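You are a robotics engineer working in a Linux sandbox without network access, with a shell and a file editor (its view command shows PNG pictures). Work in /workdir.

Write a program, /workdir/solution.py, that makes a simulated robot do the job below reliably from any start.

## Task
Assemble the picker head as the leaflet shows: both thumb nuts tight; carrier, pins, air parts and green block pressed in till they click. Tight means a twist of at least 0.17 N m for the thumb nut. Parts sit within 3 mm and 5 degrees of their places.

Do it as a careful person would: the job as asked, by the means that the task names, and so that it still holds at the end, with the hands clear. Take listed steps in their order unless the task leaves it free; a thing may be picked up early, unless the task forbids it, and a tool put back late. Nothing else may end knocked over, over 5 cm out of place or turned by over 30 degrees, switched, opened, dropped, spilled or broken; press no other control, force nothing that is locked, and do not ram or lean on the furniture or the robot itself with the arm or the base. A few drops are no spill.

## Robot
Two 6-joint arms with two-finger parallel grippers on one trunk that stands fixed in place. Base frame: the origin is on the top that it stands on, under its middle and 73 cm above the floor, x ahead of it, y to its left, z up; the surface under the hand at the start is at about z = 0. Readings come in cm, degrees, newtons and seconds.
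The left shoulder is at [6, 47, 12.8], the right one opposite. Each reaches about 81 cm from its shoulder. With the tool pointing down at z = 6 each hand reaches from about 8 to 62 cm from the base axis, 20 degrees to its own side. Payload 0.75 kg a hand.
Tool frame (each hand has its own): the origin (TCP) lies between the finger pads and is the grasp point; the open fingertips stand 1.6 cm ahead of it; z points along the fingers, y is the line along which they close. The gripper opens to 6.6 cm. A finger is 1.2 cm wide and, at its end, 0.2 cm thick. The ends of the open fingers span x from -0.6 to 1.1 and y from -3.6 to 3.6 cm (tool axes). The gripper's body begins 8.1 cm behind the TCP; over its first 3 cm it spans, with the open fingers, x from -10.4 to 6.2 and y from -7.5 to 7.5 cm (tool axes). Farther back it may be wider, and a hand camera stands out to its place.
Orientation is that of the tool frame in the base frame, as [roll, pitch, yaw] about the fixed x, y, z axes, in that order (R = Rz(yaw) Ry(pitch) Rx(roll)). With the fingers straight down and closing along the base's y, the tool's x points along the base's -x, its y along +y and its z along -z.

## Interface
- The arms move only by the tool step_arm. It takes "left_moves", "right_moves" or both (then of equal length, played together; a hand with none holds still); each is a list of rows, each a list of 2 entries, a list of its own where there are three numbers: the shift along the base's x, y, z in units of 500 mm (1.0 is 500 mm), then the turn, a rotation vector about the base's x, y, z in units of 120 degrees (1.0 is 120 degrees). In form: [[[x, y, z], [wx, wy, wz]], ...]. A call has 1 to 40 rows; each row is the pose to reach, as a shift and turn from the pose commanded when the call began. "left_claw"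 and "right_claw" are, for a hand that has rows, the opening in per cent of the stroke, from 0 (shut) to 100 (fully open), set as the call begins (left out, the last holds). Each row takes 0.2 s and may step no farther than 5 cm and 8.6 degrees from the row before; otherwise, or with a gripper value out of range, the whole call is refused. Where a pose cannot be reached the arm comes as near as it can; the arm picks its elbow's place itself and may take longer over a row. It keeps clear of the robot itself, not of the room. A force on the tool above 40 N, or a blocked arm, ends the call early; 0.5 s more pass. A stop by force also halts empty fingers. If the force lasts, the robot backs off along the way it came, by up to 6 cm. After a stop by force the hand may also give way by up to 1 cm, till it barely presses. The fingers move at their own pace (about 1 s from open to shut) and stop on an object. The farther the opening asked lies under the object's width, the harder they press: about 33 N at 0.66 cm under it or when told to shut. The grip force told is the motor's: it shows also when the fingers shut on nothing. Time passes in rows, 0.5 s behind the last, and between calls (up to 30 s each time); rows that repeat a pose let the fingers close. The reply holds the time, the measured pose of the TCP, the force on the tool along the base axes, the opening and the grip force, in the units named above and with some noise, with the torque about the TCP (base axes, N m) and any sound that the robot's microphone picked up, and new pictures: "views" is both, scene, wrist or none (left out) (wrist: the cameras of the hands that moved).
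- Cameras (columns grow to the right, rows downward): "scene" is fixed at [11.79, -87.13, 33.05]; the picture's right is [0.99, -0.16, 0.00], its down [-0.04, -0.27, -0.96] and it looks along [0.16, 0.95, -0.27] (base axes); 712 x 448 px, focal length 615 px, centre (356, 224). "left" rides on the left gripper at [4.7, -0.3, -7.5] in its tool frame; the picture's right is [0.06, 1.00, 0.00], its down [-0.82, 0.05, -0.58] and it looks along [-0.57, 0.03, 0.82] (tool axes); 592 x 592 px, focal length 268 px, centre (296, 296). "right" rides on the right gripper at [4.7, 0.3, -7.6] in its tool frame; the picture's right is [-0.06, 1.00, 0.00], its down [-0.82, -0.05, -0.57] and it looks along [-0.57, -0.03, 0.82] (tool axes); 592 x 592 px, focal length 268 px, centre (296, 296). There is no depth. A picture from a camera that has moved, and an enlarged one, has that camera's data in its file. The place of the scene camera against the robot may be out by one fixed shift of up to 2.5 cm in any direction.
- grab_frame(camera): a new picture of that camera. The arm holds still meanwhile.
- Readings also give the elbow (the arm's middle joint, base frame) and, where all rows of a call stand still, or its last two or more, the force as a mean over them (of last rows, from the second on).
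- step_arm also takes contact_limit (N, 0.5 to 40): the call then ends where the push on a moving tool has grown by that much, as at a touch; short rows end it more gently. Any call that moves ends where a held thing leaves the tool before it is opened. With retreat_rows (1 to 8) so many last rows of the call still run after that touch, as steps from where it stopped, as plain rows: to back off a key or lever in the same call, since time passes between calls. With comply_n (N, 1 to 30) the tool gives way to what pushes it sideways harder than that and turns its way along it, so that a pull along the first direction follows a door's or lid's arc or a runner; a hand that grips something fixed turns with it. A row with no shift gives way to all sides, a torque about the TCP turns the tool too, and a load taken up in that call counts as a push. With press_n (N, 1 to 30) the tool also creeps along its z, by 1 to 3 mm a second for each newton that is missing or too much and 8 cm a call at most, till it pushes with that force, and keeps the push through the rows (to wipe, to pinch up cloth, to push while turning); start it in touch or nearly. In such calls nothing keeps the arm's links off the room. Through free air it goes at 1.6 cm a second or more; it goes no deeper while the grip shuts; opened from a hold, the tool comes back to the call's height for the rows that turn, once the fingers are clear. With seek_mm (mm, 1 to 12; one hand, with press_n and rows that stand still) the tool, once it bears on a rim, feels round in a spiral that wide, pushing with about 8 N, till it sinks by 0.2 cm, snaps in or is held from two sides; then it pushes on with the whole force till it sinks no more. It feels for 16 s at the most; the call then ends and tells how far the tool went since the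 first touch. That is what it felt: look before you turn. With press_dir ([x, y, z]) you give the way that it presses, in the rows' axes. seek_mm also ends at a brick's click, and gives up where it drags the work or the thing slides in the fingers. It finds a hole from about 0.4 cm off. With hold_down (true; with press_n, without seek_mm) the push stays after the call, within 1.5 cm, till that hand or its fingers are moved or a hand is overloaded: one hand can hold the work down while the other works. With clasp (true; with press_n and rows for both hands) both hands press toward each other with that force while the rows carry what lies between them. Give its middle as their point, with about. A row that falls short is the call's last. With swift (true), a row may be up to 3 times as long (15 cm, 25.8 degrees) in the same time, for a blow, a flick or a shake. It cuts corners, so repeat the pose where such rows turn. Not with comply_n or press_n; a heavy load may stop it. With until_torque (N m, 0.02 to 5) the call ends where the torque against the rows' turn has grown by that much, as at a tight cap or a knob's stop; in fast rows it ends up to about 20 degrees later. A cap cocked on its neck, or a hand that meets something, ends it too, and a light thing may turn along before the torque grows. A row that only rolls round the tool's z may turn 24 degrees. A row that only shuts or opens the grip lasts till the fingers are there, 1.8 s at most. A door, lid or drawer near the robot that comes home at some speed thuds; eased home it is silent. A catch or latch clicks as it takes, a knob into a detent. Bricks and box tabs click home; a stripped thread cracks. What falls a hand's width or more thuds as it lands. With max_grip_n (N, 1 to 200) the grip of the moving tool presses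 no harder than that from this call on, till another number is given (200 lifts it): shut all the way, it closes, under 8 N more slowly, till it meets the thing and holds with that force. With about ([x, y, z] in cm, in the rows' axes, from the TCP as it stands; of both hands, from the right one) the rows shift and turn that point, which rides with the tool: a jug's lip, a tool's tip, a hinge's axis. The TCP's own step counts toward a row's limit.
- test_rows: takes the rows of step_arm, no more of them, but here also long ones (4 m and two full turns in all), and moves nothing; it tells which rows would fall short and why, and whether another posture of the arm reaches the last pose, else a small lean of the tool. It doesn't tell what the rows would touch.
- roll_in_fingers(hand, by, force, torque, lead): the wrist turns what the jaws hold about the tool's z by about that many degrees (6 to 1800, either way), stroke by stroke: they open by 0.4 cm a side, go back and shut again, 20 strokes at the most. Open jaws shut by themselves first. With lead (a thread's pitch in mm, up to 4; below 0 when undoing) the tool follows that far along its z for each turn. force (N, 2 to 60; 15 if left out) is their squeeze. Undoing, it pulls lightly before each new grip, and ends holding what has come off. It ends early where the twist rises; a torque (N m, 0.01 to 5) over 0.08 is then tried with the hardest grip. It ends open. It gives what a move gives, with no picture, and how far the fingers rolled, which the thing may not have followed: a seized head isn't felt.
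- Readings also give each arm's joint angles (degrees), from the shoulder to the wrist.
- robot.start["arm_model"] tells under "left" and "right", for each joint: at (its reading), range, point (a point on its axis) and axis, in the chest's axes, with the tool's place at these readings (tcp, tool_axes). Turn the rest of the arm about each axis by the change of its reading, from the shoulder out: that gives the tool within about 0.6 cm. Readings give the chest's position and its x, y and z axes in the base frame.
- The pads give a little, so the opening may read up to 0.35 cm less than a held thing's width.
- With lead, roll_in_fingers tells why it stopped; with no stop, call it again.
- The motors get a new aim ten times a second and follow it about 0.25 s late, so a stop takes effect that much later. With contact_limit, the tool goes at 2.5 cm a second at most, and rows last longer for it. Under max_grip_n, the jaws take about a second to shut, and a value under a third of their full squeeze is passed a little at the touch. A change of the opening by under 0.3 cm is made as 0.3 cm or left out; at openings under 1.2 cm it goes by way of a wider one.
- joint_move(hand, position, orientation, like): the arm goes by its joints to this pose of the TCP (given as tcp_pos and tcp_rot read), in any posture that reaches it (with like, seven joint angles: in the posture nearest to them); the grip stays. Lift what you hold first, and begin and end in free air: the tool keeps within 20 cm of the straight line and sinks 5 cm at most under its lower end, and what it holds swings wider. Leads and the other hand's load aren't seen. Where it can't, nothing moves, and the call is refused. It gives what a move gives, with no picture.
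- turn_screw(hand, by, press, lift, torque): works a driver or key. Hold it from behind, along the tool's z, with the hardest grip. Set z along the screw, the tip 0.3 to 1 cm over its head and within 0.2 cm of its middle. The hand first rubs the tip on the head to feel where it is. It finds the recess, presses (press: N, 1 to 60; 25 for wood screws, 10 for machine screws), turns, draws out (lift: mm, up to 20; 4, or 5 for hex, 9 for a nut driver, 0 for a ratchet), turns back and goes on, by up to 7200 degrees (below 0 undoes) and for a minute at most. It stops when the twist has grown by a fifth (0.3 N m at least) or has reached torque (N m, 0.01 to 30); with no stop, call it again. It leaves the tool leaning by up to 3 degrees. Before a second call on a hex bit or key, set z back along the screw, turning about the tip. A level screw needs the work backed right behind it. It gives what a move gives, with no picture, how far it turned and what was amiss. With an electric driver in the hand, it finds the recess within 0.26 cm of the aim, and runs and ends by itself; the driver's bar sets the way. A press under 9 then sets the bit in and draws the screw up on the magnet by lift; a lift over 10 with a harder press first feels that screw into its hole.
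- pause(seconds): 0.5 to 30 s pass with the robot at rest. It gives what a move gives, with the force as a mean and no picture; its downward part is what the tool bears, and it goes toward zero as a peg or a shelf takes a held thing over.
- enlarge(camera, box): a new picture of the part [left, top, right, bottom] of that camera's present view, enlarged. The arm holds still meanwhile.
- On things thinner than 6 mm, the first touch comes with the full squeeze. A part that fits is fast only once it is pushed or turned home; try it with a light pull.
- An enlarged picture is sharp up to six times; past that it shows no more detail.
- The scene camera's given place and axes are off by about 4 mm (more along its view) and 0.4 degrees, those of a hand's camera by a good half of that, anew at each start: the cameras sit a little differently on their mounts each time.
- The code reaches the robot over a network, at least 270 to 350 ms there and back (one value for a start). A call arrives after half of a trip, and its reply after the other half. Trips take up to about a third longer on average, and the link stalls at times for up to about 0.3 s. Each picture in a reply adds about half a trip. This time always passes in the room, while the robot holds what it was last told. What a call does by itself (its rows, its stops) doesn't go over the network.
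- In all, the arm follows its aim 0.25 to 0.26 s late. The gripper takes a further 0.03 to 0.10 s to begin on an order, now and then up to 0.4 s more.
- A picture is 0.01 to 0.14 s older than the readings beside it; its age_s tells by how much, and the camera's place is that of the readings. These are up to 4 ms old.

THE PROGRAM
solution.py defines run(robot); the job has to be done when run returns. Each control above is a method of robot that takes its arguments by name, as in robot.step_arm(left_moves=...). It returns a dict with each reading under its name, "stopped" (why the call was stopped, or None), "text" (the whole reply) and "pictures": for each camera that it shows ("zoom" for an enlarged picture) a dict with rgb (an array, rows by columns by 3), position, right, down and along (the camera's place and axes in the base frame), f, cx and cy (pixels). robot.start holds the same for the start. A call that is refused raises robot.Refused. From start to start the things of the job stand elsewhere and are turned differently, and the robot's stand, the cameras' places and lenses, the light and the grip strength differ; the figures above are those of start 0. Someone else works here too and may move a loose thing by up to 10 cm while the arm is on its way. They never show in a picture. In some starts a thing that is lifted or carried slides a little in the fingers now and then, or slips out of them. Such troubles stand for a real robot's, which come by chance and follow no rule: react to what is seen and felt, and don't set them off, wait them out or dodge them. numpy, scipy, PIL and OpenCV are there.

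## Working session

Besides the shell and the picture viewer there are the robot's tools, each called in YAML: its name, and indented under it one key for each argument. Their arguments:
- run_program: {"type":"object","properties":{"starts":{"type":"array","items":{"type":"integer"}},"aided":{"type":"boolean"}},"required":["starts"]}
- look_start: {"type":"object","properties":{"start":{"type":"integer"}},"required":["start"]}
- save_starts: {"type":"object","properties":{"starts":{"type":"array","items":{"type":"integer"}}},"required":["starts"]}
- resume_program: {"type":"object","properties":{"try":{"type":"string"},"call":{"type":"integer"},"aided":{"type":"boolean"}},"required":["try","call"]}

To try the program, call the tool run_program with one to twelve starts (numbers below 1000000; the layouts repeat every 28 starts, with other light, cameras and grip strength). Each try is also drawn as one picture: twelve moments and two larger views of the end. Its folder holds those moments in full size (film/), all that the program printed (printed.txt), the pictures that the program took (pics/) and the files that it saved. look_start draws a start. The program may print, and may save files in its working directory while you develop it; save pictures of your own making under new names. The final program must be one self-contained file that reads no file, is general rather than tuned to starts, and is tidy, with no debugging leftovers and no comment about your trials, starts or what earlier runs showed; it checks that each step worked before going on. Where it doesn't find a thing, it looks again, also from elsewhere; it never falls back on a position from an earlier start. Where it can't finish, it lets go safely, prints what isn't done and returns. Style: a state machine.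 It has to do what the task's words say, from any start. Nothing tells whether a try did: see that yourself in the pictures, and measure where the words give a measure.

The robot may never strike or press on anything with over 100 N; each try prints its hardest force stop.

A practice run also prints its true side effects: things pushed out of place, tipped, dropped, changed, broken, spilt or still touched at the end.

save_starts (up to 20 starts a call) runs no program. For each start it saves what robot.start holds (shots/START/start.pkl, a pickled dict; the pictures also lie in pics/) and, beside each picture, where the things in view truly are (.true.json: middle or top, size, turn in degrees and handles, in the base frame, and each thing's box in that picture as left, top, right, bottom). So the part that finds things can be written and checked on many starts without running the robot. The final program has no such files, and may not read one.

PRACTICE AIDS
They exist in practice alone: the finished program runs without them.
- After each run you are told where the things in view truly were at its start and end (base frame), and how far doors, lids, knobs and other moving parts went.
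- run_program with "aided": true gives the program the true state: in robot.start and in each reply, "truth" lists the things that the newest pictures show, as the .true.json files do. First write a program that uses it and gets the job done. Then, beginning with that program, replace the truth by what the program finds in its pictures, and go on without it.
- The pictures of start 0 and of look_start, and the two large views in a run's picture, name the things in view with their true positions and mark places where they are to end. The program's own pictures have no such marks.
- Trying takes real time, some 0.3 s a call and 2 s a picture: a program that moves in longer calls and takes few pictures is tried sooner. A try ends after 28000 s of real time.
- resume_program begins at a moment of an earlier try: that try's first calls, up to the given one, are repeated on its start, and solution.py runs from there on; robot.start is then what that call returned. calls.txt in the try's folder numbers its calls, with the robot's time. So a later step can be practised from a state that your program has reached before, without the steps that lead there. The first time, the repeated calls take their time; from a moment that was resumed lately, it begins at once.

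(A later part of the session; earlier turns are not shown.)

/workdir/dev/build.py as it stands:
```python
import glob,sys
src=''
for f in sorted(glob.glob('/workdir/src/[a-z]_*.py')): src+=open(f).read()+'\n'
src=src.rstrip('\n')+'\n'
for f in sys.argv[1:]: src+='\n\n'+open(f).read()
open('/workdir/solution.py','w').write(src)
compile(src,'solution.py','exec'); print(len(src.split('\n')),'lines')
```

```bash
cd /workdir && cat src/e_world.py && cat src/f_find.py
```

```text
# ----------------------------------------------------------------------------
# What the robot knows of its bench, and how it looks at it.
# ----------------------------------------------------------------------------

class Kind:
    """A kind of part.

    fold: how many turns about its axis are alike (0: all); flips: whether both ends are alike.
    rests: its directions that point up when the robot lays it down; ups: those that may be found pointing up.
    likenesses: poses in its own frame that look much like it at a glance.
    holds: where it is gripped, as closing direction, width, height over its foot and the fingertips' reach past that.
    makeshifts: other holds, which serve only to get it out of a tight spot.
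    """

    def __init__(self, name, shape, hue, fold, rests, ups, holds, makeshifts=(), flips=False, likenesses=(), weight=0):
        self.name, self.shape, self.hue, self.fold, self.flips = name, shape.centred(), hue, fold, flips
        self.likenesses, self.weight = [np.eye(4), *likenesses], weight
        self.rests, self.ups = [unit(up) for up in rests], [unit(up) for up in ups]
        self.holds, self.makeshifts = holds, makeshifts
        self.corners = np.vstack([s.corners for s in shape.solids])
        self.height, self.radius = np.ptp(self.corners[:, 2]), np.linalg.norm(self.corners, axis=1).max()
        edges = shape.edges[:, :3]
        self.points = edges[np.unique(np.rint(edges / 0.4), axis=0, return_index=True)[1]]

    def rolling(self, t):
        """The covariance of its pose t that comes from its being round."""
        return block_diag(np.zeros((3, 3)), np.outer(t[:3, 2], t[:3, 2]) * (0 if self.fold else 0.1))

    def twins(self):
        """The turns that leave it as it is."""
        turns = [turn(EZ, a) for a in range(0, 360, 360 // (self.fold or 24))]
        return np.array([pose(r=r @ flip) for r in turns for flip in (np.eye(3), turn(EX, 180))[:1 + self.flips]])

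    def yaws(self, up, step):
        """The headings that differ when it lies with this direction up."""
        if abs(up[2]) > 0.9:
            return np.arange(0, 360 / self.fold, step) if self.fold else [0]
        return np.arange(0, 180 if self.flips else 360, step)


HEX_ROLLS = [pose(r=turn(EZ, degrees)) for degrees in (20, 40)]
QUARTER_TURNS = [pose(r=turn(EY, degrees)) for degrees in (90, 180, 270)]
PLATE_HOLDS = [(EX, 5.2, 0.4, 0.6), (EX, 5.2, 0.4, 0.3)]
AIR_PART_FOOT = [(EX, 1.47, 1.2, 0.35), (EX, 0.79, 0.35, 0.35)]
FITTING = Kind("air fitting", fitting_shape(), BLUE, 0, [EY], [EY, EZ, -EZ], [(EX, 1.4, 2.55, 0.35)],
               [(EZ, 3.48, 1.74, 0.35), (EX, 1.45, 3.3, 0.35), *AIR_PART_FOOT], likenesses=HEX_ROLLS)
SILENCER = Kind("air silencer", silencer_shape(), WARM, 0, [EY], [EY, EZ], [(EX, 1.3, 2.5, 0.35)],
                [(EZ, 3.58, 1.79, 0.35), (EX, 1.3, 3.2, 0.35), *AIR_PART_FOOT], likenesses=HEX_ROLLS)
TERMINAL = Kind("green block", terminal_shape(), GREEN, 2, [EY, EX], [EY, EX, EZ, -EZ],
                [(EX, 3.0, 2.05, 0.4), (EY, 1.5, 2.05, 0.5)], [(EZ, 3.1, 1.55, 0.4), (EX, 2.6, 0.4, 0.3)],
                likenesses=QUARTER_TURNS)
READER = Kind("code reader", reader_shape(), WARM, 2, [EZ, EY, EX], [EZ, EY, EX, -EZ],
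              [(EX, 3.0, 3.4, 0.7), (EY, 2.4, 3.4, 0.8)],
              [(EZ, 5.2, 2.6, 0.6), (EX, 3.0, 1.4, 0.7), (EY, 2.4, 1.4, 0.8)])
INSULATOR = Kind("insulating plate", stack_shape(0.8, WARM), WARM, 2, [EZ], [EZ], PLATE_HOLDS, flips=True, weight=0.5)
CYLINDER = Kind("cylinder block", stack_shape(4.6, GREY, BORE), GREY, 2, [EZ], [EZ], [(EX, 5.2, 3.0, 1.1)], weight=4.0)
SPRING = Kind("spring", spring_shape(), RED, 0, [EZ], [EZ, EY], [(EX, 2.27, 1.7, 0.45)], [(EZ, 2.2, 1.1, 0.6)], True)
PISTON = Kind("piston", piston_shape(), WARM, 0, [EZ], [EZ, (0, 1, -0.15)], [(EX, 1.2, 4.0, 0.4)], weight=0.6)
END_PLATE = Kind("end plate", stack_shape(0.8, DARK, 0.7, 0.7), DARK, 2, [EZ], [EZ], PLATE_HOLDS,
                 flips=True, weight=1.0)
NUT = Kind("thumb nut", nut_shape(), WARM, 0, [EZ, EY], [EZ, EY, -EZ], [(EX, 2.47, 1.05, 0.8)],
           likenesses=[pose(0.5 * EZ, turn(EX, 180))])
CARRIER = Kind("pin carrier", carrier_shape(), GREY, 4, [EZ, EY], [EZ, -EZ, (0, 0.55, 1), (0.4, 0.4, 1)],
               [(EX, 4.4, 1.6, 0.65)])
PIN = Kind("pin", pin_shape(), DARK, 0, [EY], [EY], [(EX, 1.1, 1.7, 0.45)])


class Part:
    """One part: where it was last seen, the views that showed it there, and whether it is mounted or in the rack."""

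    def __init__(self, kind, t, views=(), racked=False):
        self.kind, self.views, self.racked, self.mounted = kind, list(views), racked, False
        self.put(t)

    def put(self, t):
        self.pose = t
        self.solids = [s.moved(t) for s in self.kind.shape.solids]

    def overlaps(self, other):
        return any(np.mean(np.min([s.gap(apply(a.pose, a.kind.points)) for s in b.solids], 0) < 0.1) > 0.25
                   for a, b in ((self, other), (other, self)))


class World:
    def __init__(self, robot):
        self.arms = [Arm(robot, "left"), Arm(robot, "right")]
        self.flange, self.bench, self.leaflet = flange_shape(), bench_shape(), leaflet_shape()
        self.parts = []
        self.furniture, self.levels = {}, np.array(LEVELS)
        self.helper, self.helper_solids = None, []

    def free_arms(self):
        return [arm for arm in self.arms if arm is not self.helper]

    def solids(self, but=()):
        return self.helper_solids + [s for part in self.parts if part not in but for s in part.solids]

    def uprights(self):
        return [solid for name, solid in self.furniture.items() if name in ("left", "right", "mast")]

    def blockers(self, but=()):
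        """Everything that is known to hide what lies behind it."""
        return self.bench.solids + self.uprights() + [self.furniture["leaflet"]] + self.solids(but)

    def admits(self, part):
        """Whether a part can be where it seems to be, rather than inside the robot or on the leaflet's pictures."""
        return (all(solid.gap(part.pose[:3, 3]) > 0.5 * part.kind.radius for solid in self.uprights())
                and self.furniture["leaflet"].gap(apply(part.pose, part.kind.points)).min() > -0.7)

    def unexplained(self, views, but=()):
        """Copies of the views in which the edges of the bench and of known parts count for little."""
        known = [(self.bench, np.eye(4))] + [(part.kind.shape, part.pose) for part in self.parts if part not in but]
        return [without_edges(view, known) for view in views]

    def floor(self, points):
        """The height of the bench under each point."""
        over = (np.abs(points[:, None, :2] - self.levels[:, :2]) < self.levels[:, 2:4] / 2).all(-1)
        return self.levels[over.argmax(1), 4]

    def mount(self, part):
        """Notes that a part is in its seat. A broad one becomes a level that others may come to lie on."""
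        part.mounted = True
        low, high = part.kind.corners.min(0), part.kind.corners.max(0)
        if min(high[:2] - low[:2]) > 4:
            self.levels = np.vstack([(0, 0, *(high - low)[:2], part.pose[2, 3] + high[2]), self.levels])

    def lowered(self, kind, t):
        """The pose t, shifted up or down till the part touches the bench."""
        points = apply(t, kind.points)
        return shifted(t, EZ * (self.floor(points) - points[:, 2]).max())

    def settled(self, kind, t):
        """The pose t, tipped over the bench's steps till the part's middle lies lowest."""
        axes, t = np.c_[circle(1, 8), np.zeros(8)], self.lowered(kind, t)
        for degrees in (8, 8, 8, 8, 4, 4, 4, 2, 2, 1):
            trials = [self.lowered(kind, pose(t[:3, 3], turn(axis, degrees) @ t[:3, :3])) for axis in axes]
            t = min([t] + trials, key=lambda u: u[2, 3] + 0.004 * (u is not t))
        return t

    def room(self, points, wanted=0.0, but=(), far=2.5):
        """The least gap between the points and anything else, beyond the gap that each point wants."""
        solids = self.bench.solids + list(self.furniture.values()) + self.solids(but)
        wanted = np.broadcast_to(wanted, len(points))
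        least = min(far, (points[:, 2] - wanted).min())
        bounds = np.array([s.bounds for s in solids]) + [[-far - 1], [far + 1]]
        for k in np.flatnonzero(((bounds[:, 0] < points.max(0)) & (bounds[:, 1] > points.min(0))).all(1)):
            near = ((points > bounds[k, 0]) & (points < bounds[k, 1])).all(1)
            if near.any():
                least = min(least, (solids[k].gap(points[near]) - wanted[near]).min())
        return least

    def hand_room(self, tool, opening, but=()):
        points, wanted = hand_points(round(opening * 5) / 5)
        return self.room(apply(tool, points), wanted, but)

    # Where the hands and their cameras are

    def find_bench(self, arm, yaws):
        """Looks for the flange, at these headings, in the arm's present view and anchors the bench frame on it."""
        view = arm.shoot()
        middles = np.array([(x, y, 0.0) for x in range(16, 60, 8) for y in range(-24, 25, 8)])
        matches = [match_on_level(self.flange, pose(p, turn(EZ, yaw)), [view], 4.8, 0.3, grain=0.3)
                   for p in middles[view.shows(middles)] for yaw in yaws]
        fits = [fit_shape(self.bench, t, [view], spread(1.5, 4), blur=(6, 5, 4, 3, 2, 1.5))
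                for _, t in sorted(matches, key=lambda m: -m[0])[:6]]
        best = max(fits, key=lambda f: f.score * min(1.0, f.count / 150))
        if best.score < 0.5 or best.count < 100:
            return False
        stand = inv(pose(best.pose[:3, 3] * (1, 1, 0), turn(EZ, heading_of(best.pose))))
        for each in self.arms:
            each.stand = stand
            self.furniture[each.hand] = column(*each.base()[:2, 3], 10, 22)
        self.furniture["mast"] = column(*stand[:2, 3], 5.5, 70)
        self.furniture["leaflet"] = Solid.around([(x, y, z) for x, z in ((11, 0), (26, 27), (35, 0))
                                                  for y in (-38, 38)])
        self.furniture["cloth"] = Solid.box((-16, 1), (-58, -36), (0, 4.5))
        return True

    def find_leaflet(self, views):
        """Replaces the room that is left for the leaflet by its true place."""
        matches = [match_on_level(self.leaflet, pose((15, y, 0), turn(EZ, yaw)), views, 4, 0, self.solids(), 0.25)
                   for y in (-16, -8, 0, 8, 16) for yaw in range(-8, 9, 2)]
        fits = [fit_shape(self.leaflet, t, views, spread((0.5, 0.5, 0.03), (0.3, 1, 2)), blur=(5, 3, 2, 1.5))
                for _, t in sorted(matches, key=lambda m: -m[0])[:4]]
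        best = max(fits, key=lambda f: f.score)
        if best.score > 0.45:
            self.furniture["leaflet"] = self.leaflet.solids[0].moved(best.pose)

    def calibrate_mount(self, arm):
        """Finds how the camera sits on the hand from the edges of the fingers."""
        whole = arm.shoot()
        views = [whole, arm.zoom(whole, apply(arm.tool(), FINGERTIP), arm.opening + 3)]
        sensitivity = np.zeros((6, len(arm.state)))
        sensitivity[:, arm.MOUNT] = about(arm.given_mount[:3, 3], np.eye(3), np.zeros(3))
        for view in views:
            view.pose, view.blinds = arm.mount(), []
        prior = sensitivity @ arm.covariance @ sensitivity.T
        fingers = finger_outline(arm.opening)
        fit = fit_shape(fingers, np.eye(4), views[:1], prior, blur=(8, 6, 4, 3, 2))
        fit = fit_shape(fingers, fit.pose, views, prior, blur=(3, 2, 1.5), prior=np.eye(4))
        if fit.score > 0.4:
            arm.learn(sensitivity, twist_between(np.eye(4), inv(fit.pose)), fit.information)

    def localise(self, arm, views, centre, hidden=()):
        """Corrects the arm's calibration, and so the poses of views from one place, by the bench in them."""
        whole, blockers = views[0], self.solids() + list(hidden)
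        sensitivity = arm.sensitivity(centre)
        prior = sensitivity @ arm.covariance @ sensitivity.T
        per_cm = whole.f / norm(centre - whole.pose[:3, 3])
        doubt = per_cm * math.sqrt(np.trace(prior[:3, :3]) + 50 * np.trace(prior[3:, 3:]))
        starts = [np.eye(4)]
        if doubt > 4:
            starts += self._slid_benches(whole, centre, doubt, blockers)
        blur = [b for b in (8, 6, 4, 3, 2) if b < doubt + 2] + [1.5]
        fits = [fit_shape(self.bench, t, [whole], prior, blockers, blur, np.eye(4), centre, 250) for t in starts]
        fit = max(fits, key=lambda f: f.score)
        blur = (3, 2, 1.4) if len(views) > 1 else (1.2,)
        fit = fit_shape(self.bench, fit.pose, views, prior, blockers, blur, np.eye(4), centre)
        if fit.score > 0.3 and fit.count > 15:
            back = inv(fit.pose)
            arm.learn(sensitivity, np.r_[apply(back, centre) - centre, rotvec(back)], fit.information)
            for view in views:
                view.pose = arm.camera()

    def _slid_benches(self, view, centre, doubt, blockers):
        """Poses of the bench, rolled and slid across the picture, that match its edges best."""
        eye, found = view.pose[:3, 3], []
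        for roll in (-6, -3, 0, 3, 6) if doubt > 10 else (0,):
            t = twisted(np.eye(4), np.r_[0, 0, 0, unit(centre - eye) * math.radians(roll)], eye)
            reach = int(min(1.2 * doubt + 3, 40))
            score, slide = best_slide(slide_scores(self.bench, t, view, reach, 2, 0, blockers, 200), 2, 2 * reach)
            shift = view.pose[:3, :2] @ slide * apply(inv(view.pose), centre)[2] / view.f
            found.append((score, shifted(t, shift)))
        return [t for _, t in sorted(found, key=lambda m: -m[0])[:2]]

    def look(self, arm, point, size=None, hidden=()):
        """A whole view and, with size, an enlarged one round point, both placed by the bench."""
        views = [arm.shoot()]
        if size:
            views.append(arm.zoom(views[0], point, size))
        self.localise(arm, views, point, hidden)
        return views

# ----------------------------------------------------------------------------
# Finding parts in views.
# ----------------------------------------------------------------------------

# The least quality of a fit for a seated part, a pin in the rack, a loose part, and one that needs no second look.
SEATED, RACKED, THERE, SURE = 0.4, 0.62, 0.58, 0.74


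def quality(kind, fit, views, blockers):
    """How well a fitted part agrees with the views, in its edges and its colours, from 0 to 1."""
    inside, outside = colour_match(kind.shape, fit.pose, views, kind.hue, blockers)
    return (0.7 * fit.score + 0.3 * inside - 0.3 * outside) * min(1.0, fit.count / 15)


def blurs(views, t, sizes):
    """Sizes in cm at pose t, as pixels of the view that shows it largest."""
    return np.maximum(np.array(sizes) * max(v.f / norm(v.pose[:3, 3] - t[:3, 3]) for v in views), 1.25)


def climb(world, kind, match, views, blockers, grain):
    """Turns a matched pose step by step, for as long as it matches better."""
    for size in np.array([0.5, 0.25]) / kind.radius:
        for _ in range(3):
            t = match[1]
            trials = [world.lowered(kind, twisted(t, np.r_[0, 0, 0, sign * size * axis], t[:3, 3]))
                      for axis in t[:3, :3].T[:3 if kind.fold else 2] for sign in (1, -1)]
            best = max((match_on_level(kind.shape, u, views, 0.5, 0.25, blockers, grain) for u in trials),
                       key=lambda m: m[0])
            if best[0] < match[0] + 0.005:
                break
            match = best
    return match


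def resting_matches(world, kind, views, point, radius, blockers, grain):
    """The best match of each way that a part may lie within radius of a point, best first."""
    step = min(30, 60 / kind.radius)
    matches = []
    for up in kind.ups:
        for yaw in kind.yaws(up, step):
            t = world.lowered(kind, pose(point, turn(EZ, yaw) @ swing(up, EZ)))
            matches.append(match_on_level(kind.shape, t, views, radius, 0.25, blockers, grain))
    return sorted(matches, key=lambda m: -m[0])


def fit_resting(world, kind, t, views, blockers):
    """Fits a part that rests on the bench, starting from pose t. Gives its quality and pose."""
    for blur in blurs(views, t, ((0.2, 0.12), (0.1, 0.07), (0.05, 0.04))):
        covariance = spread((0.4, 0.4, 0.06), 5) + kind.rolling(t)
        fit = fit_shape(kind.shape, t, views, covariance, blockers, blur, world.lowered(kind, t), most=250)
        t = fit.pose
    afloat = abs((t - world.lowered(kind, t))[2, 3])
    return quality(kind, fit, views, blockers) - 0.1 * ramp(afloat, 0.12, 0.35), t


def fit_flat(world, kind, t, views, blockers):
    """The quality and pose of a part near pose t, given that it rests on one level and leans on nothing."""
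    t = world.settled(kind, t)
    covariance = spread((0.2, 0.2, 0.03), (0.15, 0.15, 4)) + kind.rolling(t)
    fit = fit_shape(kind.shape, t, views, covariance, blockers, blurs(views, t, (0.12, 0.07, 0.05, 0.04)), most=250)
    return quality(kind, fit, views, blockers), fit.pose


def recognise(world, kind, views, guess, radius, but=()):
    """The pose of the best part of this kind within radius of a guessed pose. One that lies flat is preferred."""
    point = guess[:3, 3]
    blockers = world.blockers(but)
    grain = max(0.1, radius / 25, 1.2 * min(norm(v.pose[:3, 3] - point) / v.f for v in views))
    matches = resting_matches(world, kind, views, point, radius, blockers, grain)
    chosen = []
    for match in matches:
        if len(chosen) < 3 and match[0] > 0.7 * matches[0][0] and all(differ(kind, match[1], m[1]) for m in chosen):
            chosen.append(match)
    starts = []
    for match in chosen:
        tipped = world.settled(kind, match[1])
        if differ(kind, tipped, match[1], 0.1, 4):
            starts.append(match_on_level(kind.shape, tipped, views, 0.6, 0.25, blockers, grain)[1])
        starts.append(climb(world, kind, match, views, blockers, grain)[1])
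    fits = [fit_resting(world, kind, t, views, blockers) for t in [guess] + starts]
    free = max(fits, key=lambda f: f[0] + 0.02 * (f is fits[0]))
    fits = [free] + [fit_resting(world, kind, world.lowered(kind, free[1] @ like), views, blockers)
                     for like in kind.likenesses[1:]]
    flats = [fit_flat(world, kind, t, views, blockers) for score, t in fits
             if score > free[0] - 0.15 and np.ptp(world.floor(apply(t, kind.points))) < 0.1]
    return max(fits + [(score + 0.05, t) for score, t in flats], key=lambda f: f[0])[1]


def agreement(world, part, views):
    """How well the views agree with a part that lies just where it is believed to, by edges of its own."""
    views = world.unexplained(views, [part])
    blockers, blur = world.blockers([part]), blurs(views, part.pose, (0.08, 0.05, 0.04))
    fit = fit_shape(part.kind.shape, part.pose, views, spread(0.06, 1.5), blockers, blur)
    return quality(part.kind, fit, views, blockers) * world.admits(part)


def worth(view, points, blockers):
    """How much a view tells of what lies at each point, from 0 to 1."""
    sight = view.pose[:3, 3] - points
    distance = np.linalg.norm(sight, axis=1)
    return view.shows(points, blockers, 8) * np.minimum(25 / distance, 1) ** 2 * ramp(sight[:, 2] / distance, 0.4, 0.65)


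class Tile:
    """A square of the bench: its cells, and the views of it, each with a cell that it shows and its worth at each."""

    HALF, GRAIN = 3.0, 0.15

    def __init__(self, world, middle, views, blockers):
        self.cells = level_grid(self.HALF, self.GRAIN) + middle
        points, size = self.cells.reshape(-1, 3), self.cells.shape[:2]
        points[:, 2] = world.floor(points)
        free = np.all([solid.gap(points + height * EZ) > 0 for solid in blockers for height in (0.4, 1.0)], 0)
        self.seen = []
        for view in views:
            worths = cv2.blur(worth(view, points + 1.2 * EZ, blockers).reshape(size), (9, 9)) ** 2 * free.reshape(size)
            if worths.mean() > 0.03:
                bare = copy.copy(view)
                bare.blinds = []
                self.seen.append((bare, np.tensordot(worths, self.cells) / worths.sum(), worths))
        self.seen = sorted(self.seen, key=lambda s: -s[2].sum())[:3]

    def possible(self, kind):
        """The cells that have this kind's hue close by or, if it has none, unknown edges in all directions."""
        around = level_grid(self.HALF + 15 * self.GRAIN, self.GRAIN) + self.cells[20, 20] + EZ
        near = np.ones((1 + 2 * int(4 * min(kind.radius, 3.7)),) * 2)
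        signs = []
        for view, _, worths in self.seen:
            pixels = view.project(around)
            if kind.hue < DARK:
                layers = [cv2.blur(colour_shares(view.sample(pixels))[kind.hue], (4, 4))]
            else:
                layers = [cv2.remap(edges, np.float32(pixels), None, cv2.INTER_LINEAR) / 255
                          for edges in view.maps(1)[:8:2]]
            signs.append(np.min([cv2.dilate(layer, near) for layer in layers], 0)[15:-15, 15:-15] * (worths > 0.1))
        return np.max(signs, 0) > 0.5

    def matches(self, kind):
        """The best score and pose here of each way that a part may lie."""
        possible = self.possible(kind)
        for up in kind.ups if possible.any() else ():
            for yaw in kind.yaws(up, min(20, 60 / kind.radius)):
                axes = turn(EZ, yaw) @ swing(up, EZ)
                height = -EZ * (kind.corners @ axes[2]).min()
                scores = sum(worths * shift_scores(kind.shape, pose(anchor + height, axes), view, self.cells - anchor,
                                                   0.25, (), self.GRAIN) for view, anchor, worths in self.seen)
                scores = possible * (scores + 0.05) / (sum(worths for _, _, worths in self.seen) + 0.2)
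                best = np.unravel_index(scores.argmax(), scores.shape)
                yield float(scores[best]), pose(self.cells[best] + height, axes)


def bench_tiles(world, views):
    views, blockers = world.unexplained(views), world.blockers()
    tiles = [Tile(world, (x, y, 0), views, blockers) for x in range(-33, 16, 6) for y in range(-39, 34, 6)]
    return [tile for tile in tiles if tile.seen]


def best_views(world, views, point):
    """The three views, or fewer, that show a point best; the very best comes last."""
    worths = np.array([worth(view, point[None], world.blockers())[0] for view in views])
    return [views[k] for k in np.argsort(worths)[-3:] if worths[k] > 0.4 * worths.max(initial=0)]


class Sightings:
    """The places on the bench that look like a part of one kind. They are fitted only as they are asked for."""

    def __init__(self, world, kind, views, tiles):
        self.world, self.kind, self.views = world, kind, views
        self.places, self.fits = [], {}
        for _, t in sorted((match for tile in tiles for match in tile.matches(kind)), key=lambda m: -m[0])[:400]:
            if all(norm((t - other.pose)[:2, 3]) > max(0.8 * kind.radius, 1.8) for other in self.places):
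                self.places.append(Part(kind, t))

    def is_free(self, part):
        return self.world.admits(part) and not any(part.overlaps(other) for other in self.world.parts)

    def best(self, count):
        """The qualities and parts in the most likely places that no known part takes up, best first."""
        places = list(itertools.islice(filter(self.is_free, self.places), count))
        for place in places:
            views = [] if place in self.fits else best_views(self.world, self.views, place.pose[:3, 3])
            if views:
                part = Part(self.kind, recognise(self.world, self.kind, views, place.pose, 1.0), views)
                self.fits[place] = agreement(self.world, part, views), part
        fits = [self.fits[place] for place in places if place in self.fits]
        return sorted((f for f in fits if self.is_free(f[1])), key=lambda f: -f[0])


def racked_pins(world, views):
    """The pins that the views show standing in the rack, other than those that are known."""
    pins = []
    for hole in PIN_HOLES:
        pin = Part(PIN, pose((*hole, RACK_TOP - 0.88 + PIN.height / 2)), racked=True)
        chosen = best_views(world, views, pin.pose[:3, 3] + EZ)
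        if chosen and not any(pin.overlaps(other) for other in world.parts) and agreement(world, pin, chosen) > RACKED:
            pins.append(pin)
    return pins


def find_parts(world, kinds, views):
    """Adds a part for each of the listed kinds to the world, the clearest first. Gives those that are in doubt.

    Of two kinds that fit about as well, the taller one explains more of what is seen.
    """
    tiles, kinds, doubtful = bench_tiles(world, views), list(kinds), []
    sightings = {kind: Sightings(world, kind, views, tiles) for kind in dict.fromkeys(kinds)}
    while True:
        found = [f for kind in dict.fromkeys(kinds) for f in sightings[kind].best(2 + kinds.count(kind))
                 if f[0] > THERE - 0.1]
        if not found:
            return doubtful
        score, part = max(found, key=lambda f: f[0] + 0.02 * f[1].kind.height)
        kinds.remove(part.kind)
        world.parts.append(part)
        if score < SURE:
            doubtful.append(part)


def nearest_twin(kind, t, like):
    """Of the poses that are the same as t for this kind of part, the one turned most like another pose."""
    twins = t @ kind.twins()
    best = twins[np.argmax(np.einsum("nij,ij->n", twins[:, :3, :3], like[:3, :3]))]
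    return best if kind.fold else pose(best[:3, 3], swing(like[:3, 2], best[:3, 2]) @ like[:3, :3])


def differ(kind, a, b, cm=1.0, degrees=35):
    change = twist_between(a, nearest_twin(kind, b, a))
    return norm(change[:3]) > cm or math.degrees(norm(change[3:])) > degrees


def grip_point(t):
    """Where the pads hold a part that has pose t in the tool's frame."""
    along = (FINGERTIP / 2 - t[:3, 3]) @ t[:3, 2]
    return t[:3, 3] + t[:3, 2] * along * (abs(t[1, 2]) < 0.7)


def squeezed(kind, t):
    """A part's pose in the tool's frame once the pads have squared and centred it."""
    closing = max((sign * axis for axis in t[:3, :3].T for sign in (1, -1)), key=lambda v: v[1])
    if not kind.fold and abs(t[1, 2]) < 0.7:
        closing = unit(cross(t[:3, 2], cross(EY, t[:3, 2])))
    return twisted(t, np.r_[0, -grip_point(t)[1], 0, rotvec(swing(closing, EY))], grip_point(t))


def fit_held(arm, kind, in_hand, views, blockers):
    """The quality and the pose in the tool's frame of a held part, which may have slid or swung between the pads.

    The spring's outline tells little, so it is taken to have moved only on strong evidence.
    """
    tool = arm.tool()
    frame = block_diag(tool[:3, :3], tool[:3, :3])
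    per_cm = views[-1].f / norm(views[-1].pose[:3, 3] - tool[:3, 3])
    play, evidence = (0.02, 0.12) if kind is SPRING else (0.1, 0.04)

    def fitted(start, looseness):
        covariance = frame @ spread((looseness, 0.04, looseness), (15 * play, 40 * looseness, 15 * play)) @ frame.T
        t, blur = tool @ start, blurs(views, tool, (0.12, 0.08, 0.05, 0.03))
        fits = [fit_shape(kind.shape, t @ like, views, covariance + kind.rolling(t), blockers, blur,
                          centre=apply(tool, grip_point(start))) for like in kind.likenesses]
        fit = max(fits, key=lambda f: f.score + 0.03 * (f is fits[0]))
        return quality(kind, fit, views, blockers), inv(tool) @ fit.pose

    trials = []
    for degrees in (-30, -20, -10, 0, 10, 20, 30):
        for depth in (-0.5, 0, 0.5, 1.0):
            t = tool @ twisted(in_hand, np.r_[0, 0, depth, 0, math.radians(degrees), 0], FINGERTIP / 2)
            score, slide = best_slide(slide_scores(kind.shape, t, views[-1], 14, 4, 0.25, blockers), 4, 60)
            trials.append((score - 0.0005 * abs(degrees) - 0.03 * abs(depth),
                           inv(tool) @ shifted(t, views[-1].pose[:3, 1] * slide[1] / per_cm)))
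    kept = fitted(in_hand, play)
    moved = max((fitted(t, 0.3) for _, t in sorted(trials, key=lambda m: -m[0])[:2]), key=lambda f: f[0])
    return moved if moved[0] > kept[0] + evidence else kept


def refit(world, part, views, covariance=spread((0.2, 0.2, 0.05), 4)):
    """Corrects the pose of the carrier, which sways and tips on its rod."""
    blur = blurs(views, part.pose, (0.2, 0.14, 0.09, 0.06, 0.04, 0.03))
    fit = max((fit_shape(part.kind.shape, part.pose, views[-1:], covariance, world.solids([part]), blur[first:])
               for first in (0, 3)), key=lambda f: f.score)
    if fit.score > 0.4:
        part.put(fit.pose)


def fit_seated(world, part, seat, views):
    """The quality and the pose of a part that should be in its seat, but may stand proud of it or lean."""
    kind, home = part.kind, seat.pose
    blockers = world.bench.solids + world.solids([part])
    if kind is PISTON:
        blockers = [Well(seat.mouth(), BORE)]
    blur = blurs(views, home, (0.15, 0.1, 0.06, 0.04))
    fits = []
    for height in np.arange(0, seat.entry + 0.3, max(0.35, seat.entry / 8)):
        for like in kind.likenesses:
            t = lifted(home, height) @ like
            foot = t[:3, 3] - EZ * kind.height / 2
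            fit = fit_shape(kind.shape, t, views, spread((0.06, 0.06, 0.3), 4) + kind.rolling(t), blockers, blur,
                            centre=foot, most=250)
            fits.append((quality(kind, fit, views, blockers) - 0.03 * (height > 0), fit.pose))
    return max(fits, key=lambda f: f[0])


def redness(view, middle, radii):
    """How red a view is on level circles round a point."""
    points = np.vstack([np.c_[circle(radius, 60), np.zeros(60)] for radius in radii]) + middle
    return float(colour_shares(view.sample(view.project(points)))[RED].mean())
```

```bash
cd /workdir && cat src/d_arm.py && cat dev/r2.py
```

```text
# ----------------------------------------------------------------------------
# An arm: its kinematics, their calibration against the bench, and its moves.
# ----------------------------------------------------------------------------

UPPER_ARM, ELBOW_BEND, FOREARM, HAND = math.hypot(5.95, 30.0), math.atan2(5.95, 30.0), 30.0, 19.98
LINKS = (((0, 0, 0), EZ), ((0, 0, 0), EY), ((5.95, 0, 30), EY), ((0, 0, 20), EZ), ((0, 0, 10), EY), ((0, 0, HAND), EZ))
LOWEST = np.radians([-170, -100, 18, -165, 4, -170])
HIGHEST = np.radians([170, 68, 173, 165, 122, 170])
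STIFFNESS = np.degrees([1.6, 2.07, 3.15, 0.55, 1.2, 0.14])
LOAD_SHARE, LINK_WEIGHT = 0.53, 2.4
REST = 3
LEAST_STEP = np.radians([0.04, 0.06, 0.06, 0.1, 0.08, 0.2])
STROKE = 6.6


class Trouble(Exception):
    """A step has not worked."""


def unhindered(reply):
    if reply["stopped"]:
        raise Trouble(reply["stopped"])


def forward(q):
    """The tool's pose from the shoulder, and a point and the direction of each joint's axis."""
    p, r, points, axes = np.zeros(3), np.eye(3), [], []
    for angle, (link, axis) in zip(q, LINKS):
        p = p + r @ link
        r = r @ rot(axis * angle)
        points.append(p)
        axes.append(r @ axis)
    return pose(p, r), np.array(points), np.array(axes)


def inverse(t):
    """Joint angles for tool poses from the shoulder, with the wrist bent downward; NaN where out of reach."""
    wrist = t[..., :3, 3] - HAND * t[..., :3, 2]
    level = np.hypot(wrist[..., 0], wrist[..., 1])
    cosine = (level ** 2 + wrist[..., 2] ** 2 - UPPER_ARM ** 2 - FOREARM ** 2) / (2 * UPPER_ARM * FOREARM)
    bend = np.where(np.abs(cosine) < 1, np.arccos(np.clip(cosine, -1, 1)), np.nan)
    waist = np.arctan2(wrist[..., 1], wrist[..., 0])
    lean = np.arctan2(level, wrist[..., 2]) - np.arctan2(FOREARM * np.sin(bend), UPPER_ARM + FOREARM * np.cos(bend))
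    c1, s1, c2, s2 = (f(a)[..., None] for a in (waist, lean + bend) for f in (np.cos, np.sin))
    out = c1 * t[..., 0, :3] + s1 * t[..., 1, :3]
    x, y, z = c2 * out - s2 * t[..., 2, :3], c1 * t[..., 1, :3] - s1 * t[..., 0, :3], s2 * out + c2 * t[..., 2, :3]
    return np.stack([waist, lean - ELBOW_BEND, bend + ELBOW_BEND, np.arctan2(y[..., 2], x[..., 2]),
                     np.arccos(np.clip(z[..., 2], -1, 1)), np.arctan2(z[..., 1], -z[..., 0])], -1)


def about(point, frame, centre):
    """Turns a twist about point, in the axes of frame, into the same twist about centre."""
    return np.block([[frame, skew(point - centre) @ frame], [np.zeros((3, 3)), frame]])


class Arm:
    """Joint angles q are as the motors read them; tool() and camera() are the true poses on the bench."""

    OFFSETS, MOUNT, BASE, DRIFT = slice(0, 6), slice(6, 12), slice(12, 18), slice(18, 24)

    def __init__(self, robot, hand):
        self.robot, self.hand = robot, hand
        self.side = 1 if hand == "left" else -1
        self.shoulder = pose((6.0, 47.0 * self.side, 12.8))
        self.stand = np.eye(4)
        self.state = np.zeros(24)
        self.covariance = block_diag(np.diag(np.radians([1.5, 2, 2, 3, 2, 2]) ** 2), spread(0.25, 0.25),
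                                     spread((3, 3, 0.4), (0.3, 0.3, 3)), spread(0.05, 0.12))
        self.weight, self.clicked = 0.0, False
        self.q = np.zeros(6)
        self.take(robot.start)
        self.aim, self.aim_doubt = self.reading, 10.0
        self.extra_lag = np.zeros((2, 6))
        self.given_mount = inv(self.reading) @ View.given_pose(robot.start["pictures"][hand])

    # Readings and calibration

    def take(self, reply):
        """Takes over the readings of a reply."""
        hand = self.hand
        self.reading = pose(reply[hand + "_tcp_pos"],
                            Rotation.from_euler("xyz", reply[hand + "_tcp_rot"], degrees=True).as_matrix())
        told = np.radians(reply[hand + "_joint angles"])[[0, 1, 3, 4, 5, 6]]
        told[[0, 3, 5]] *= -self.side
        before, self.q = self.q, self.angles_at(self.reading, told)
        self.opening = reply[hand + "_opening"]
        self.force = np.array(reply.get(hand + "_mean force") or reply[hand + "_wrist_force"], float)
        self.torque = np.array(reply[hand + "_wrist_torque"], float)
        keep = math.exp(-norm((self.q - before) * (1, 1, 1, 0.5, 0.5, 0.3)) / 0.35)
        self.state[self.DRIFT] *= keep
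        self.covariance[self.DRIFT] *= keep
        self.covariance[:, self.DRIFT] *= keep
        looseness = spread(0.05, 0.12)
        self.covariance[self.DRIFT, self.DRIFT] += (1 - keep ** 2) * looseness + 0.03 * looseness

    def angles_at(self, reading, q):
        """Joint angles near q that give this reading of the tool's pose."""
        for _ in range(2):
            t, points, axes = forward(q)
            jacobian = np.r_[np.cross(axes, t[:3, 3] - points).T / 20, axes.T]
            miss = twist_between(self.shoulder @ t, reading) / (20, 20, 20, 1, 1, 1)
            q = q + np.linalg.solve(jacobian.T @ jacobian + 0.01 * np.eye(6), jacobian.T @ miss)
        return q

    def base(self):
        nominal = self.stand @ self.shoulder
        return twisted(nominal, self.state[self.BASE], nominal[:3, 3])

    def mount(self):
        return twisted(self.given_mount, self.state[self.MOUNT], self.given_mount[:3, 3])

    def tool(self, q=None):
        t = self.base() @ forward((self.q if q is None else q) + self.state[self.OFFSETS])[0]
        return twisted(t, self.state[self.DRIFT], t[:3, 3])

    def camera(self):
        return self.tool() @ self.mount()

    def sensitivity(self, centre):
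        """How the camera shifts and turns about centre with each calibrated quantity."""
        base = self.base()
        t, points, axes = forward(self.q + self.state[self.OFFSETS])
        t, points, axes = base @ t, apply(base, points), axes @ base[:3, :3].T
        return np.c_[np.r_[np.cross(axes, centre - points).T, axes.T],
                     about(apply(t, self.given_mount[:3, 3]), t[:3, :3], centre),
                     about(base[:3, 3], np.eye(3), centre), about(t[:3, 3], np.eye(3), centre)]

    def learn(self, sensitivity, change, information):
        """A Kalman step: a fit with this information has moved the camera by change from where it was expected."""
        link = self.covariance @ sensitivity.T
        expected = sensitivity @ link
        self.state += link @ np.linalg.solve(expected, change)
        self.covariance -= link @ information @ np.linalg.solve(np.eye(6) + expected @ information, link.T)
        self.covariance = (self.covariance + self.covariance.T) / 2

    def postures(self, t):
        """Joint angles that bring the tool to the true poses t, NaN where there are none."""
        t = np.array(t)
        t[..., :3, 3] -= self.state[self.DRIFT][:3]
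        t[..., :3, :3] = rot(-self.state[self.DRIFT][3:]) @ t[..., :3, :3]
        q = inverse(inv(self.base()) @ t) - self.state[self.OFFSETS]
        return np.where(((q > LOWEST) & (q < HIGHEST)).all(-1, keepdims=True), q, np.nan)

    def posture(self, t):
        q = self.postures(t)
        return q if np.isfinite(q).all() else None

    # Moves

    def call(self, name, **arguments):
        reply = getattr(self.robot, name)(**arguments)
        self.take(reply)
        heard = " ".join(line for line in reply["text"].split("\n") if "heard" in line)
        for sound in re.findall("snap|click|pop", heard):
            self.clicked = sound != "pop"
        return reply

    def friction(self, q):
        """How far each joint's aim must lead it to move it backward and forward."""
        lever = UPPER_ARM * math.sin(q[1] + ELBOW_BEND) + FOREARM * math.sin(q[1] + q[2])
        torques = np.array([[-0.23, -0.7 - 0.05 * lever, -1.55, -0.085, -0.31, -0.025],
                            [0.23, 0.37 + 0.027 * lever, 1.35, 0.085, 0.31, 0.025]])
        return torques / STIFFNESS + self.extra_lag

    def lag(self):
        """How far each joint's aim leads it now against its friction, by the force reading."""
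        _, points, axes = forward(self.q)
        force = self.force + self.weight * EZ
        return -(axes * (np.cross(points[4] - points, force) / 100 + self.torque)).sum(1) / STIFFNESS

    def twist(self):
        """The torque that works against a clockwise turn of the tool."""
        return -self.torque @ self.reading[:3, 2]

    def giving(self, q, point=FINGERTIP):
        """How far each joint gives way to a newton that bears down on this point of the tool."""
        t, points, axes = forward(q + self.state[self.OFFSETS])
        return LOAD_SHARE * (axes * np.cross(apply(t, point) - points, -EZ)).sum(1) / 100 / STIFFNESS

    def commanded(self, q, lead):
        """The commanded pose whose joints lead q by this much, once the arm's own weight has had its share."""
        t, points, axes = forward(q)
        for middle, joints in (((points[1] + points[2]) / 2, 2), ((points[2] + points[4]) / 2, 4),
                               (points[4] + 8 * t[:3, 2], 6)):
            torques = (axes * np.cross(middle - points, -EZ)).sum(1) * (np.arange(6) < joints)
            lead = lead - LINK_WEIGHT * torques / 100 / STIFFNESS
        q = q + lead
        q[2] = max(q[2], ELBOW_BEND + 0.06)
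        return self.shoulder @ forward(q)[0]

    def find_aim(self, heading):
        """Corrects the record of the commanded pose, once the joints have moved freely this way and come to rest."""
        lag, limits = self.lag(), self.friction(self.q)
        middle = limits.mean(0)
        faint = np.array([1, 0, 0, 1, 0, 1], bool)
        lag = np.where(faint, np.where(heading != 0, middle, np.clip(lag, *limits)), lag)
        self.extra_lag += 0.4 * np.clip(lag - middle, -0.012, 0.012) * (heading == [[-1], [1]])
        lag -= self.weight * self.giving(self.q)
        gain = self.aim_doubt / (self.aim_doubt + 1)
        self.aim, self.aim_doubt = blend(self.aim, self.commanded(self.q, lag), gain), gain

    def send(self, aims, **options):
        """Plays commanded poses as the rows of one call."""
        rows = [twist_between(self.aim, aim) for aim in aims]
        self.aim_doubt += 0.05 + norm(rows[-1] * (0.03, 0.03, 0.03, 1, 1, 1)) ** 2
        rows = [[(row[:3] / 50).tolist(), (np.degrees(row[3:]) / 120).tolist()] for row in rows]
        reply = self.call("step_arm", **{self.hand + "_moves": rows}, **options)
        self.aim = aims[-1]
        if reply["stopped"] or "press_n" in options:
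            self.aim, self.aim_doubt = self.reading, 10.0
        return reply

    def aim_for(self, q, heading, extra=0.0):
        """The commanded pose that brings the joints to q, each turning its way against friction and the load."""
        low, high = self.friction(q)
        return self.commanded(q, (high + low) / 2 + heading * (high - low) / 2 - self.weight * self.giving(q) + extra)

    def play(self, aims, stride=4.9, **options):
        """Goes through commanded poses, in as many rows and calls as that takes."""
        rows = [self.aim]
        for aim in aims:
            step = twist_between(rows[-1], aim)
            count = math.ceil(max(norm(step[:3]) / stride, math.degrees(norm(step[3:])) / 8.4, 1e-3))
            rows += [blend(rows[-1], aim, (k + 1) / count) for k in range(count)]
        for first in range(1, len(rows), 40):
            reply = self.send(rows[first:first + 40], **options)
            if reply["stopped"]:
                break
        return reply

    def follow(self, path, pace=3.5, free=True, **options):
        """Moves through joint angles. Each joint's aim runs ahead of it by as much as its friction holds it back.

        In free air that lead is taken off at the end, or the joints would creep on.
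        """
        aims, q, before = [], self.q, self.q
        for goal in path:
            heading = np.sign(goal - q) * (np.abs(goal - q) > LEAST_STEP)
            q = np.where(heading != 0, goal, q)
            aims.append(self.aim_for(q, heading))
        aims += aims[-1:] * REST + [self.aim_for(q, np.zeros(6))] * free
        reply = self.play(aims, min(1.35 * pace + 1, 4.9), **options)
        if free and not reply["stopped"]:
            self.find_aim(heading * (np.abs(self.q - before) > np.radians(0.2)))
        return reply

    def push(self, point, force, over=None, sink=0.15):
        """Pushes straight down at a point, leading each joint so that the tool keeps its lean.

        The tool is drawn sideways toward the pose over, if one is given.
        """
        tool = self.tool()
        lower = self.posture(lifted(tool, -sink))
        if lower is None:
            raise Trouble("out of reach")
        heading = np.clip((lower - self.q) / np.abs(lower - self.q).max() * 10, -1, 1)
        lead = force * self.giving(self.q, apply(inv(tool), point))
        if over is not None:
            lead += 1.5 * np.nan_to_num(self.postures(lifted(over, tool[2, 3] - over[2, 3])) - self.q)
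        return self.play([self.aim_for(lower, heading, lead)] * 3, 0.8)

    def relax(self, force=0.0):
        """Takes the push off the tool where it stands, all but this much."""
        return self.play([self.aim_for(self.q, np.zeros(6), force * self.giving(self.q))] * 2, 1.5)

    def line(self, target, pace=3.5):
        """Joint angles along the straight line to a true pose, or None if it leaves the arm's reach."""
        start = self.tool()
        step = twist_between(start, target)
        count = math.ceil(max(norm(step[:3]) / pace, math.degrees(norm(step[3:])) / 6, 1e-3))
        path = [self.q]
        for k in range(count):
            path.append(self.posture(blend(start, target, (k + 1) / count)))
            if path[-1] is None or np.abs(path[-1] - path[-2]).max() > 1.0:
                return None
        return path[1:]

    def slide(self, target, pace=1.0, **options):
        """Moves along a straight line."""
        path = self.line(target, pace)
        if path is None:
            raise Trouble("out of reach")
        unhindered(self.follow(path, pace, **options))

    def settle(self, target, level=0.1, upright=0.2, tries=4):
        """Comes to a pose in free air, within these distances. Where the joints stick, it aims a little past it."""
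        past, before = np.zeros(3), np.inf
        for _ in range(tries):
            miss = twist_between(self.tool(), target)
            if norm(miss[:2]) < level and abs(miss[2]) < upright and norm(miss[3:]) < 0.02:
                return
            stuck = norm(miss[:3] - before) < 0.5 * norm(miss[:3])
            past, before = np.clip(past + 0.6 * miss[:3], -0.25, 0.25) * stuck, miss[:3]
            self.slide(shifted(target, past))

    def rise(self, height):
        """Goes straight up, as far as the arm reaches."""
        for share in (1, 0.7, 0.4, 0.2):
            if self.line(lifted(self.tool(), share * height)):
                return self.slide(lifted(self.tool(), share * height), 1.2)

    def grip(self, opening, rows=1, **options):
        return self.send([self.aim] * rows, **{self.hand + "_claw": float(np.clip(100 * opening / STROKE, 0, 100))},
                         **options)

    # Pictures

    def view(self, picture):
        into_camera = inv(self.mount())
        return View(picture, self.camera(), [s.moved(into_camera) for s in finger_solids(self.opening)])

    def shoot(self):
        return self.view(self.robot.grab_frame(camera=self.hand)["pictures"][self.hand])

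    def zoom(self, whole, point, size):
        """An enlarged view, size cm wide, round a point in the whole view."""
        half = np.clip(size / 2 * whole.f / max(apply(inv(whole.pose), point)[2], 3), 50, 250)
        middle = np.clip(whole.project(point), half, whole.size - half)
        box = [int(v) for v in (*(middle - half), *(middle - half + int(2 * half)))]
        return self.view(self.robot.enlarge(camera=self.hand, box=box)["pictures"]["zoom"])
exec(open('/workdir/dev/p1.py').read())
job,cases=load_job('/workdir/dev/cache/pistons.pkl'); w=job.world
for run,c,t,e,parts,v in cases:
    w.parts=[Part(k,p) for k,p in parts]
    part=Part(PISTON,t); views=w.unexplained([v],[part]); bl=w.blockers([part])
    fit=fit_shape(PISTON.shape,t,views,spread(0.06,1.5),bl,blurs(views,t,(0.08,0.05,0.04)))
    ins,outs=colour_match(PISTON.shape,fit.pose,views,WARM,bl)
    px,col=skin_of(PISTON.shape,fit.pose,v,bl); oc=own_colour(v.sample(px),col)
    sight=unit(v.pose[:3,3]-t[:3,3])
    print(run,c,'BAD' if e>.35 else 'ok ','up%.2f view %2.0f'%(t[2,2],angle_between(sight,t[:3,2])),'edge %.2f in %.2f out %.2f'%(fit.score,ins,outs),'warm %d %.2f grey %d %.2f'%((col==WARM).sum(),oc[col==WARM].mean(),(col==GREY).sum(),oc[col==GREY].mean() if (col==GREY).any() else 0),'agree %.2f'%agreement(w,part,[v]))
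```

```bash
cd /workdir && python dev/build.py dev/dbg.py && python -u dev/r2.py 2>&1 | tail -50; grep -n "def piston_shape" -A14 src/c_models.py
```

```text
2790 lines
045_start11 63 ok  up1.00 view 29 edge 0.69 in 0.82 out 0.00 warm 32 0.73 grey 16 1.00 agree 0.73
045_start11 312 ok  up1.00 view 18 edge 0.71 in 0.99 out 0.00 warm 18 0.98 grey 16 1.00 agree 0.80
045_start12 68 ok  up1.00 view 28 edge 0.76 in 0.81 out 0.00 warm 31 0.71 grey 16 1.00 agree 0.77
045_start12 394 ok  up1.00 view 27 edge 0.72 in 0.88 out 0.00 warm 29 0.82 grey 16 1.00 agree 0.77
045_start13 490 ok  up-0.16 view 50 edge 0.83 in 0.98 out 0.00 warm 39 0.97 grey 16 1.00 agree 0.87
045_start14 67 ok  up1.00 view 19 edge 0.72 in 0.92 out 0.00 warm 19 0.91 grey 16 0.93 agree 0.78
045_start14 381 ok  up1.00 view 15 edge 0.73 in 0.96 out 0.00 warm 18 0.94 grey 16 0.97 agree 0.80
045_start15 318 ok  up1.00 view 15 edge 0.72 in 0.96 out 0.00 warm 18 0.94 grey 16 0.98 agree 0.80
045_start16 64 ok  up1.00 view 29 edge 0.75 in 0.97 out 0.00 warm 32 0.96 grey 16 1.00 agree 0.82
045_start16 396 ok  up1.00 view 19 edge 0.65 in 0.52 out 0.00 warm 18 0.74 grey 16 0.26 agree 0.61
045_start17 373 ok  up1.00 view 21 edge 0.72 in 0.78 out 0.00 warm 18 0.94 grey 16 0.61 agree 0.74
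045_start3 310 ok  up-0.15 view 46 edge 0.83 in 0.98 out 0.00 warm 37 0.97 grey 16 1.00 agree 0.88
045_start7 357 ok  up1.00 view 15 edge 0.75 in 0.93 out 0.00 warm 18 0.86 grey 16 1.00 agree 0.81
045_start9 61 ok  up1.00 view 30 edge 0.74 in 0.86 out 0.00 warm 31 0.79 grey 16 1.00 agree 0.78
045_start9 367 ok  up1.00 view 15 edge 0.73 in 0.90 out 0.00 warm 18 0.81 grey 16 1.00 agree 0.78
046_start29 70 ok  up1.00 view 21 edge 0.75 in 0.88 out 0.00 warm 19 0.77 grey 16 1.00 agree 0.79
046_start29 342 ok  up1.00 view 16 edge 0.80 in 0.89 out 0.00 warm 18 0.79 grey 16 1.00 agree 0.83
046_start30 70 ok  up1.00 view 29 edge 0.70 in 0.77 out 0.00 warm 32 0.66 grey 16 1.00 agree 0.72
046_start30 73 ok  up1.00 view 40 edge 0.73 in 0.83 out 0.00 warm 37 0.76 grey 16 1.00 agree 0.76
046_start30 342 ok  up1.00 view 30 edge 0.70 in 0.77 out 0.00 warm 33 0.65 grey 16 1.00 agree 0.72
046_start30 377 ok  up1.00 view 21 edge 0.66 in 0.86 out 0.00 warm 19 0.75 grey 16 1.00 agree 0.72
046_start30 380 BAD up0.87 view  7 edge 0.42 in 0.66 out 0.03 warm 18 0.85 grey 16 0.45 agree 0.49
046_start30 383 ok  up1.00 view 20 edge 0.67 in 0.87 out 0.00 warm 19 0.76 grey 16 1.00 agree 0.73
046_start30 387 BAD up0.85 view  5 edge 0.45 in 0.53 out 0.01 warm 19 0.97 grey 16 0.01 agree 0.47
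046_start30 390 BAD up0.95 view 20 edge 0.38 in 0.03 out 0.00 warm 18 0.00 grey 16 0.06 agree 0.28
046_start30 403 BAD up0.88 view  7 edge 0.50 in 0.55 out 0.00 warm 17 1.00 grey 16 0.07 agree 0.52
046_start30 406 BAD up0.99 view  7 edge 0.68 in 0.58 out 0.00 warm 17 0.93 grey 16 0.20 agree 0.65
046_start30 409 BAD up0.90 view  7 edge 0.50 in 0.54 out 0.00 warm 17 1.00 grey 16 0.06 agree 0.51
046_start30 412 BAD up0.99 view  8 edge 0.59 in 0.72 out 0.00 warm 17 0.52 grey 16 0.94 agree 0.63
046_start30 415 BAD up0.93 view  6 edge 0.48 in 0.41 out 0.05 warm 17 0.74 grey 16 0.06 agree 0.45
046_start30 420 BAD up0.91 view  8 edge 0.60 in 0.55 out 0.00 warm 18 1.00 grey 16 0.05 agree 0.58
046_start30 423 BAD up1.00 view  6 edge 0.63 in 0.57 out 0.00 warm 17 0.76 grey 16 0.36 agree 0.61
046_start30 436 BAD up0.86 view  7 edge 0.49 in 0.52 out 0.03 warm 17 1.00 grey 16 0.00 agree 0.49
046_start30 439 BAD up0.94 view 20 edge 0.39 in 0.01 out 0.00 warm 18 0.01 grey 9 0.00 agree 0.28
046_start30 444 BAD up0.93 view  5 edge 0.44 in 0.56 out 0.08 warm 18 0.95 grey 16 0.12 agree 0.46
046_start30 447 BAD up0.97 view  7 edge 0.62 in 0.79 out 0.00 warm 17 0.81 grey 16 0.76 agree 0.67
046_start30 612 ok  up1.00 view 29 edge 0.70 in 0.69 out 0.00 warm 32 0.53 grey 16 1.00 agree 0.70
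046_start30 615 ok  up1.00 view 24 edge 0.72 in 0.66 out 0.00 warm 23 0.74 grey 16 0.54 agree 0.70
046_start32 67 ok  up1.00 view 29 edge 0.71 in 0.88 out 0.00 warm 32 0.83 grey 16 1.00 agree 0.76
046_start32 348 ok  up1.00 view 18 edge 0.69 in 0.82 out 0.00 warm 18 0.92 grey 16 0.70 agree 0.72
046_start33 365 ok  up1.00 view 20 edge 0.67 in 1.00 out 0.00 warm 18 1.00 grey 16 1.00 agree 0.77
046_start34 65 ok  up1.00 view 30 edge 0.76 in 0.81 out 0.00 warm 32 0.72 grey 16 1.00 agree 0.77
046_start34 369 ok  up1.00 view 17 edge 0.71 in 0.97 out 0.00 warm 18 0.94 grey 16 1.00 agree 0.79
046_start36 291 ok  up-0.17 view 46 edge 0.84 in 1.00 out 0.00 warm 36 1.00 grey 16 1.00 agree 0.89
046_start41 348 ok  up-0.16 view 53 edge 0.80 in 0.98 out 0.00 warm 39 0.97 grey 16 1.00 agree 0.86
046_start44 66 ok  up1.00 view 30 edge 0.81 in 0.97 out 0.00 warm 33 0.95 grey 16 1.00 agree 0.86
046_start44 331 ok  up1.00 view 21 edge 0.65 in 0.47 out 0.00 warm 18 0.81 grey 16 0.10 agree 0.59
92:def piston_shape():
93-    s = Shape(0.1).lathe([(0, 1.03), (0.16, 1.19), (0.6, 1.19), (0.89, 1.19), (1.35, 1.19)], colour=WARM,
94-                         creases=[0, 2, 3, 4])
95-    s.cap(circle(0.9, 24), 1.35, [1], WARM).cap(circle(0.7, 12), 0, [1], WARM, -1)
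96-    return s.lathe([(1.35, 0.6), (5.27, 0.6), (5.4, 0.47)], creases=[0, 2]).cap(circle(0.33, 16), 5.4, [1], GREY)
97-
98-
99-def nut_shape():
100-    s = Shape(0.1).lathe([(0, 0.75), (0.05, 0.8), (0.5, 0.8)], colour=WARM, creases=[0, 1])
101-    s.lathe([(0.5, 1.235), (1.6, 1.235)], colour=WARM).mark(circle(0.39), 1.6).bore(0.32, 0, 0.15, up=-1, weight=2)
102-    return s.cap(circle(1, 12), 1.6, [0.6, 1], WARM).cap(circle(1, 12), 0.5, [0.9, 1.1], WARM, -1)
103-
104-
105-def carrier_shape():
106-    s = Shape(0.12).lathe([(0, 1.04), (0.9, 1.04)]).block(4.4, 4.4, 0.9, 2.3, 0.6, (0.06, 0.06), colour=GREY)
```

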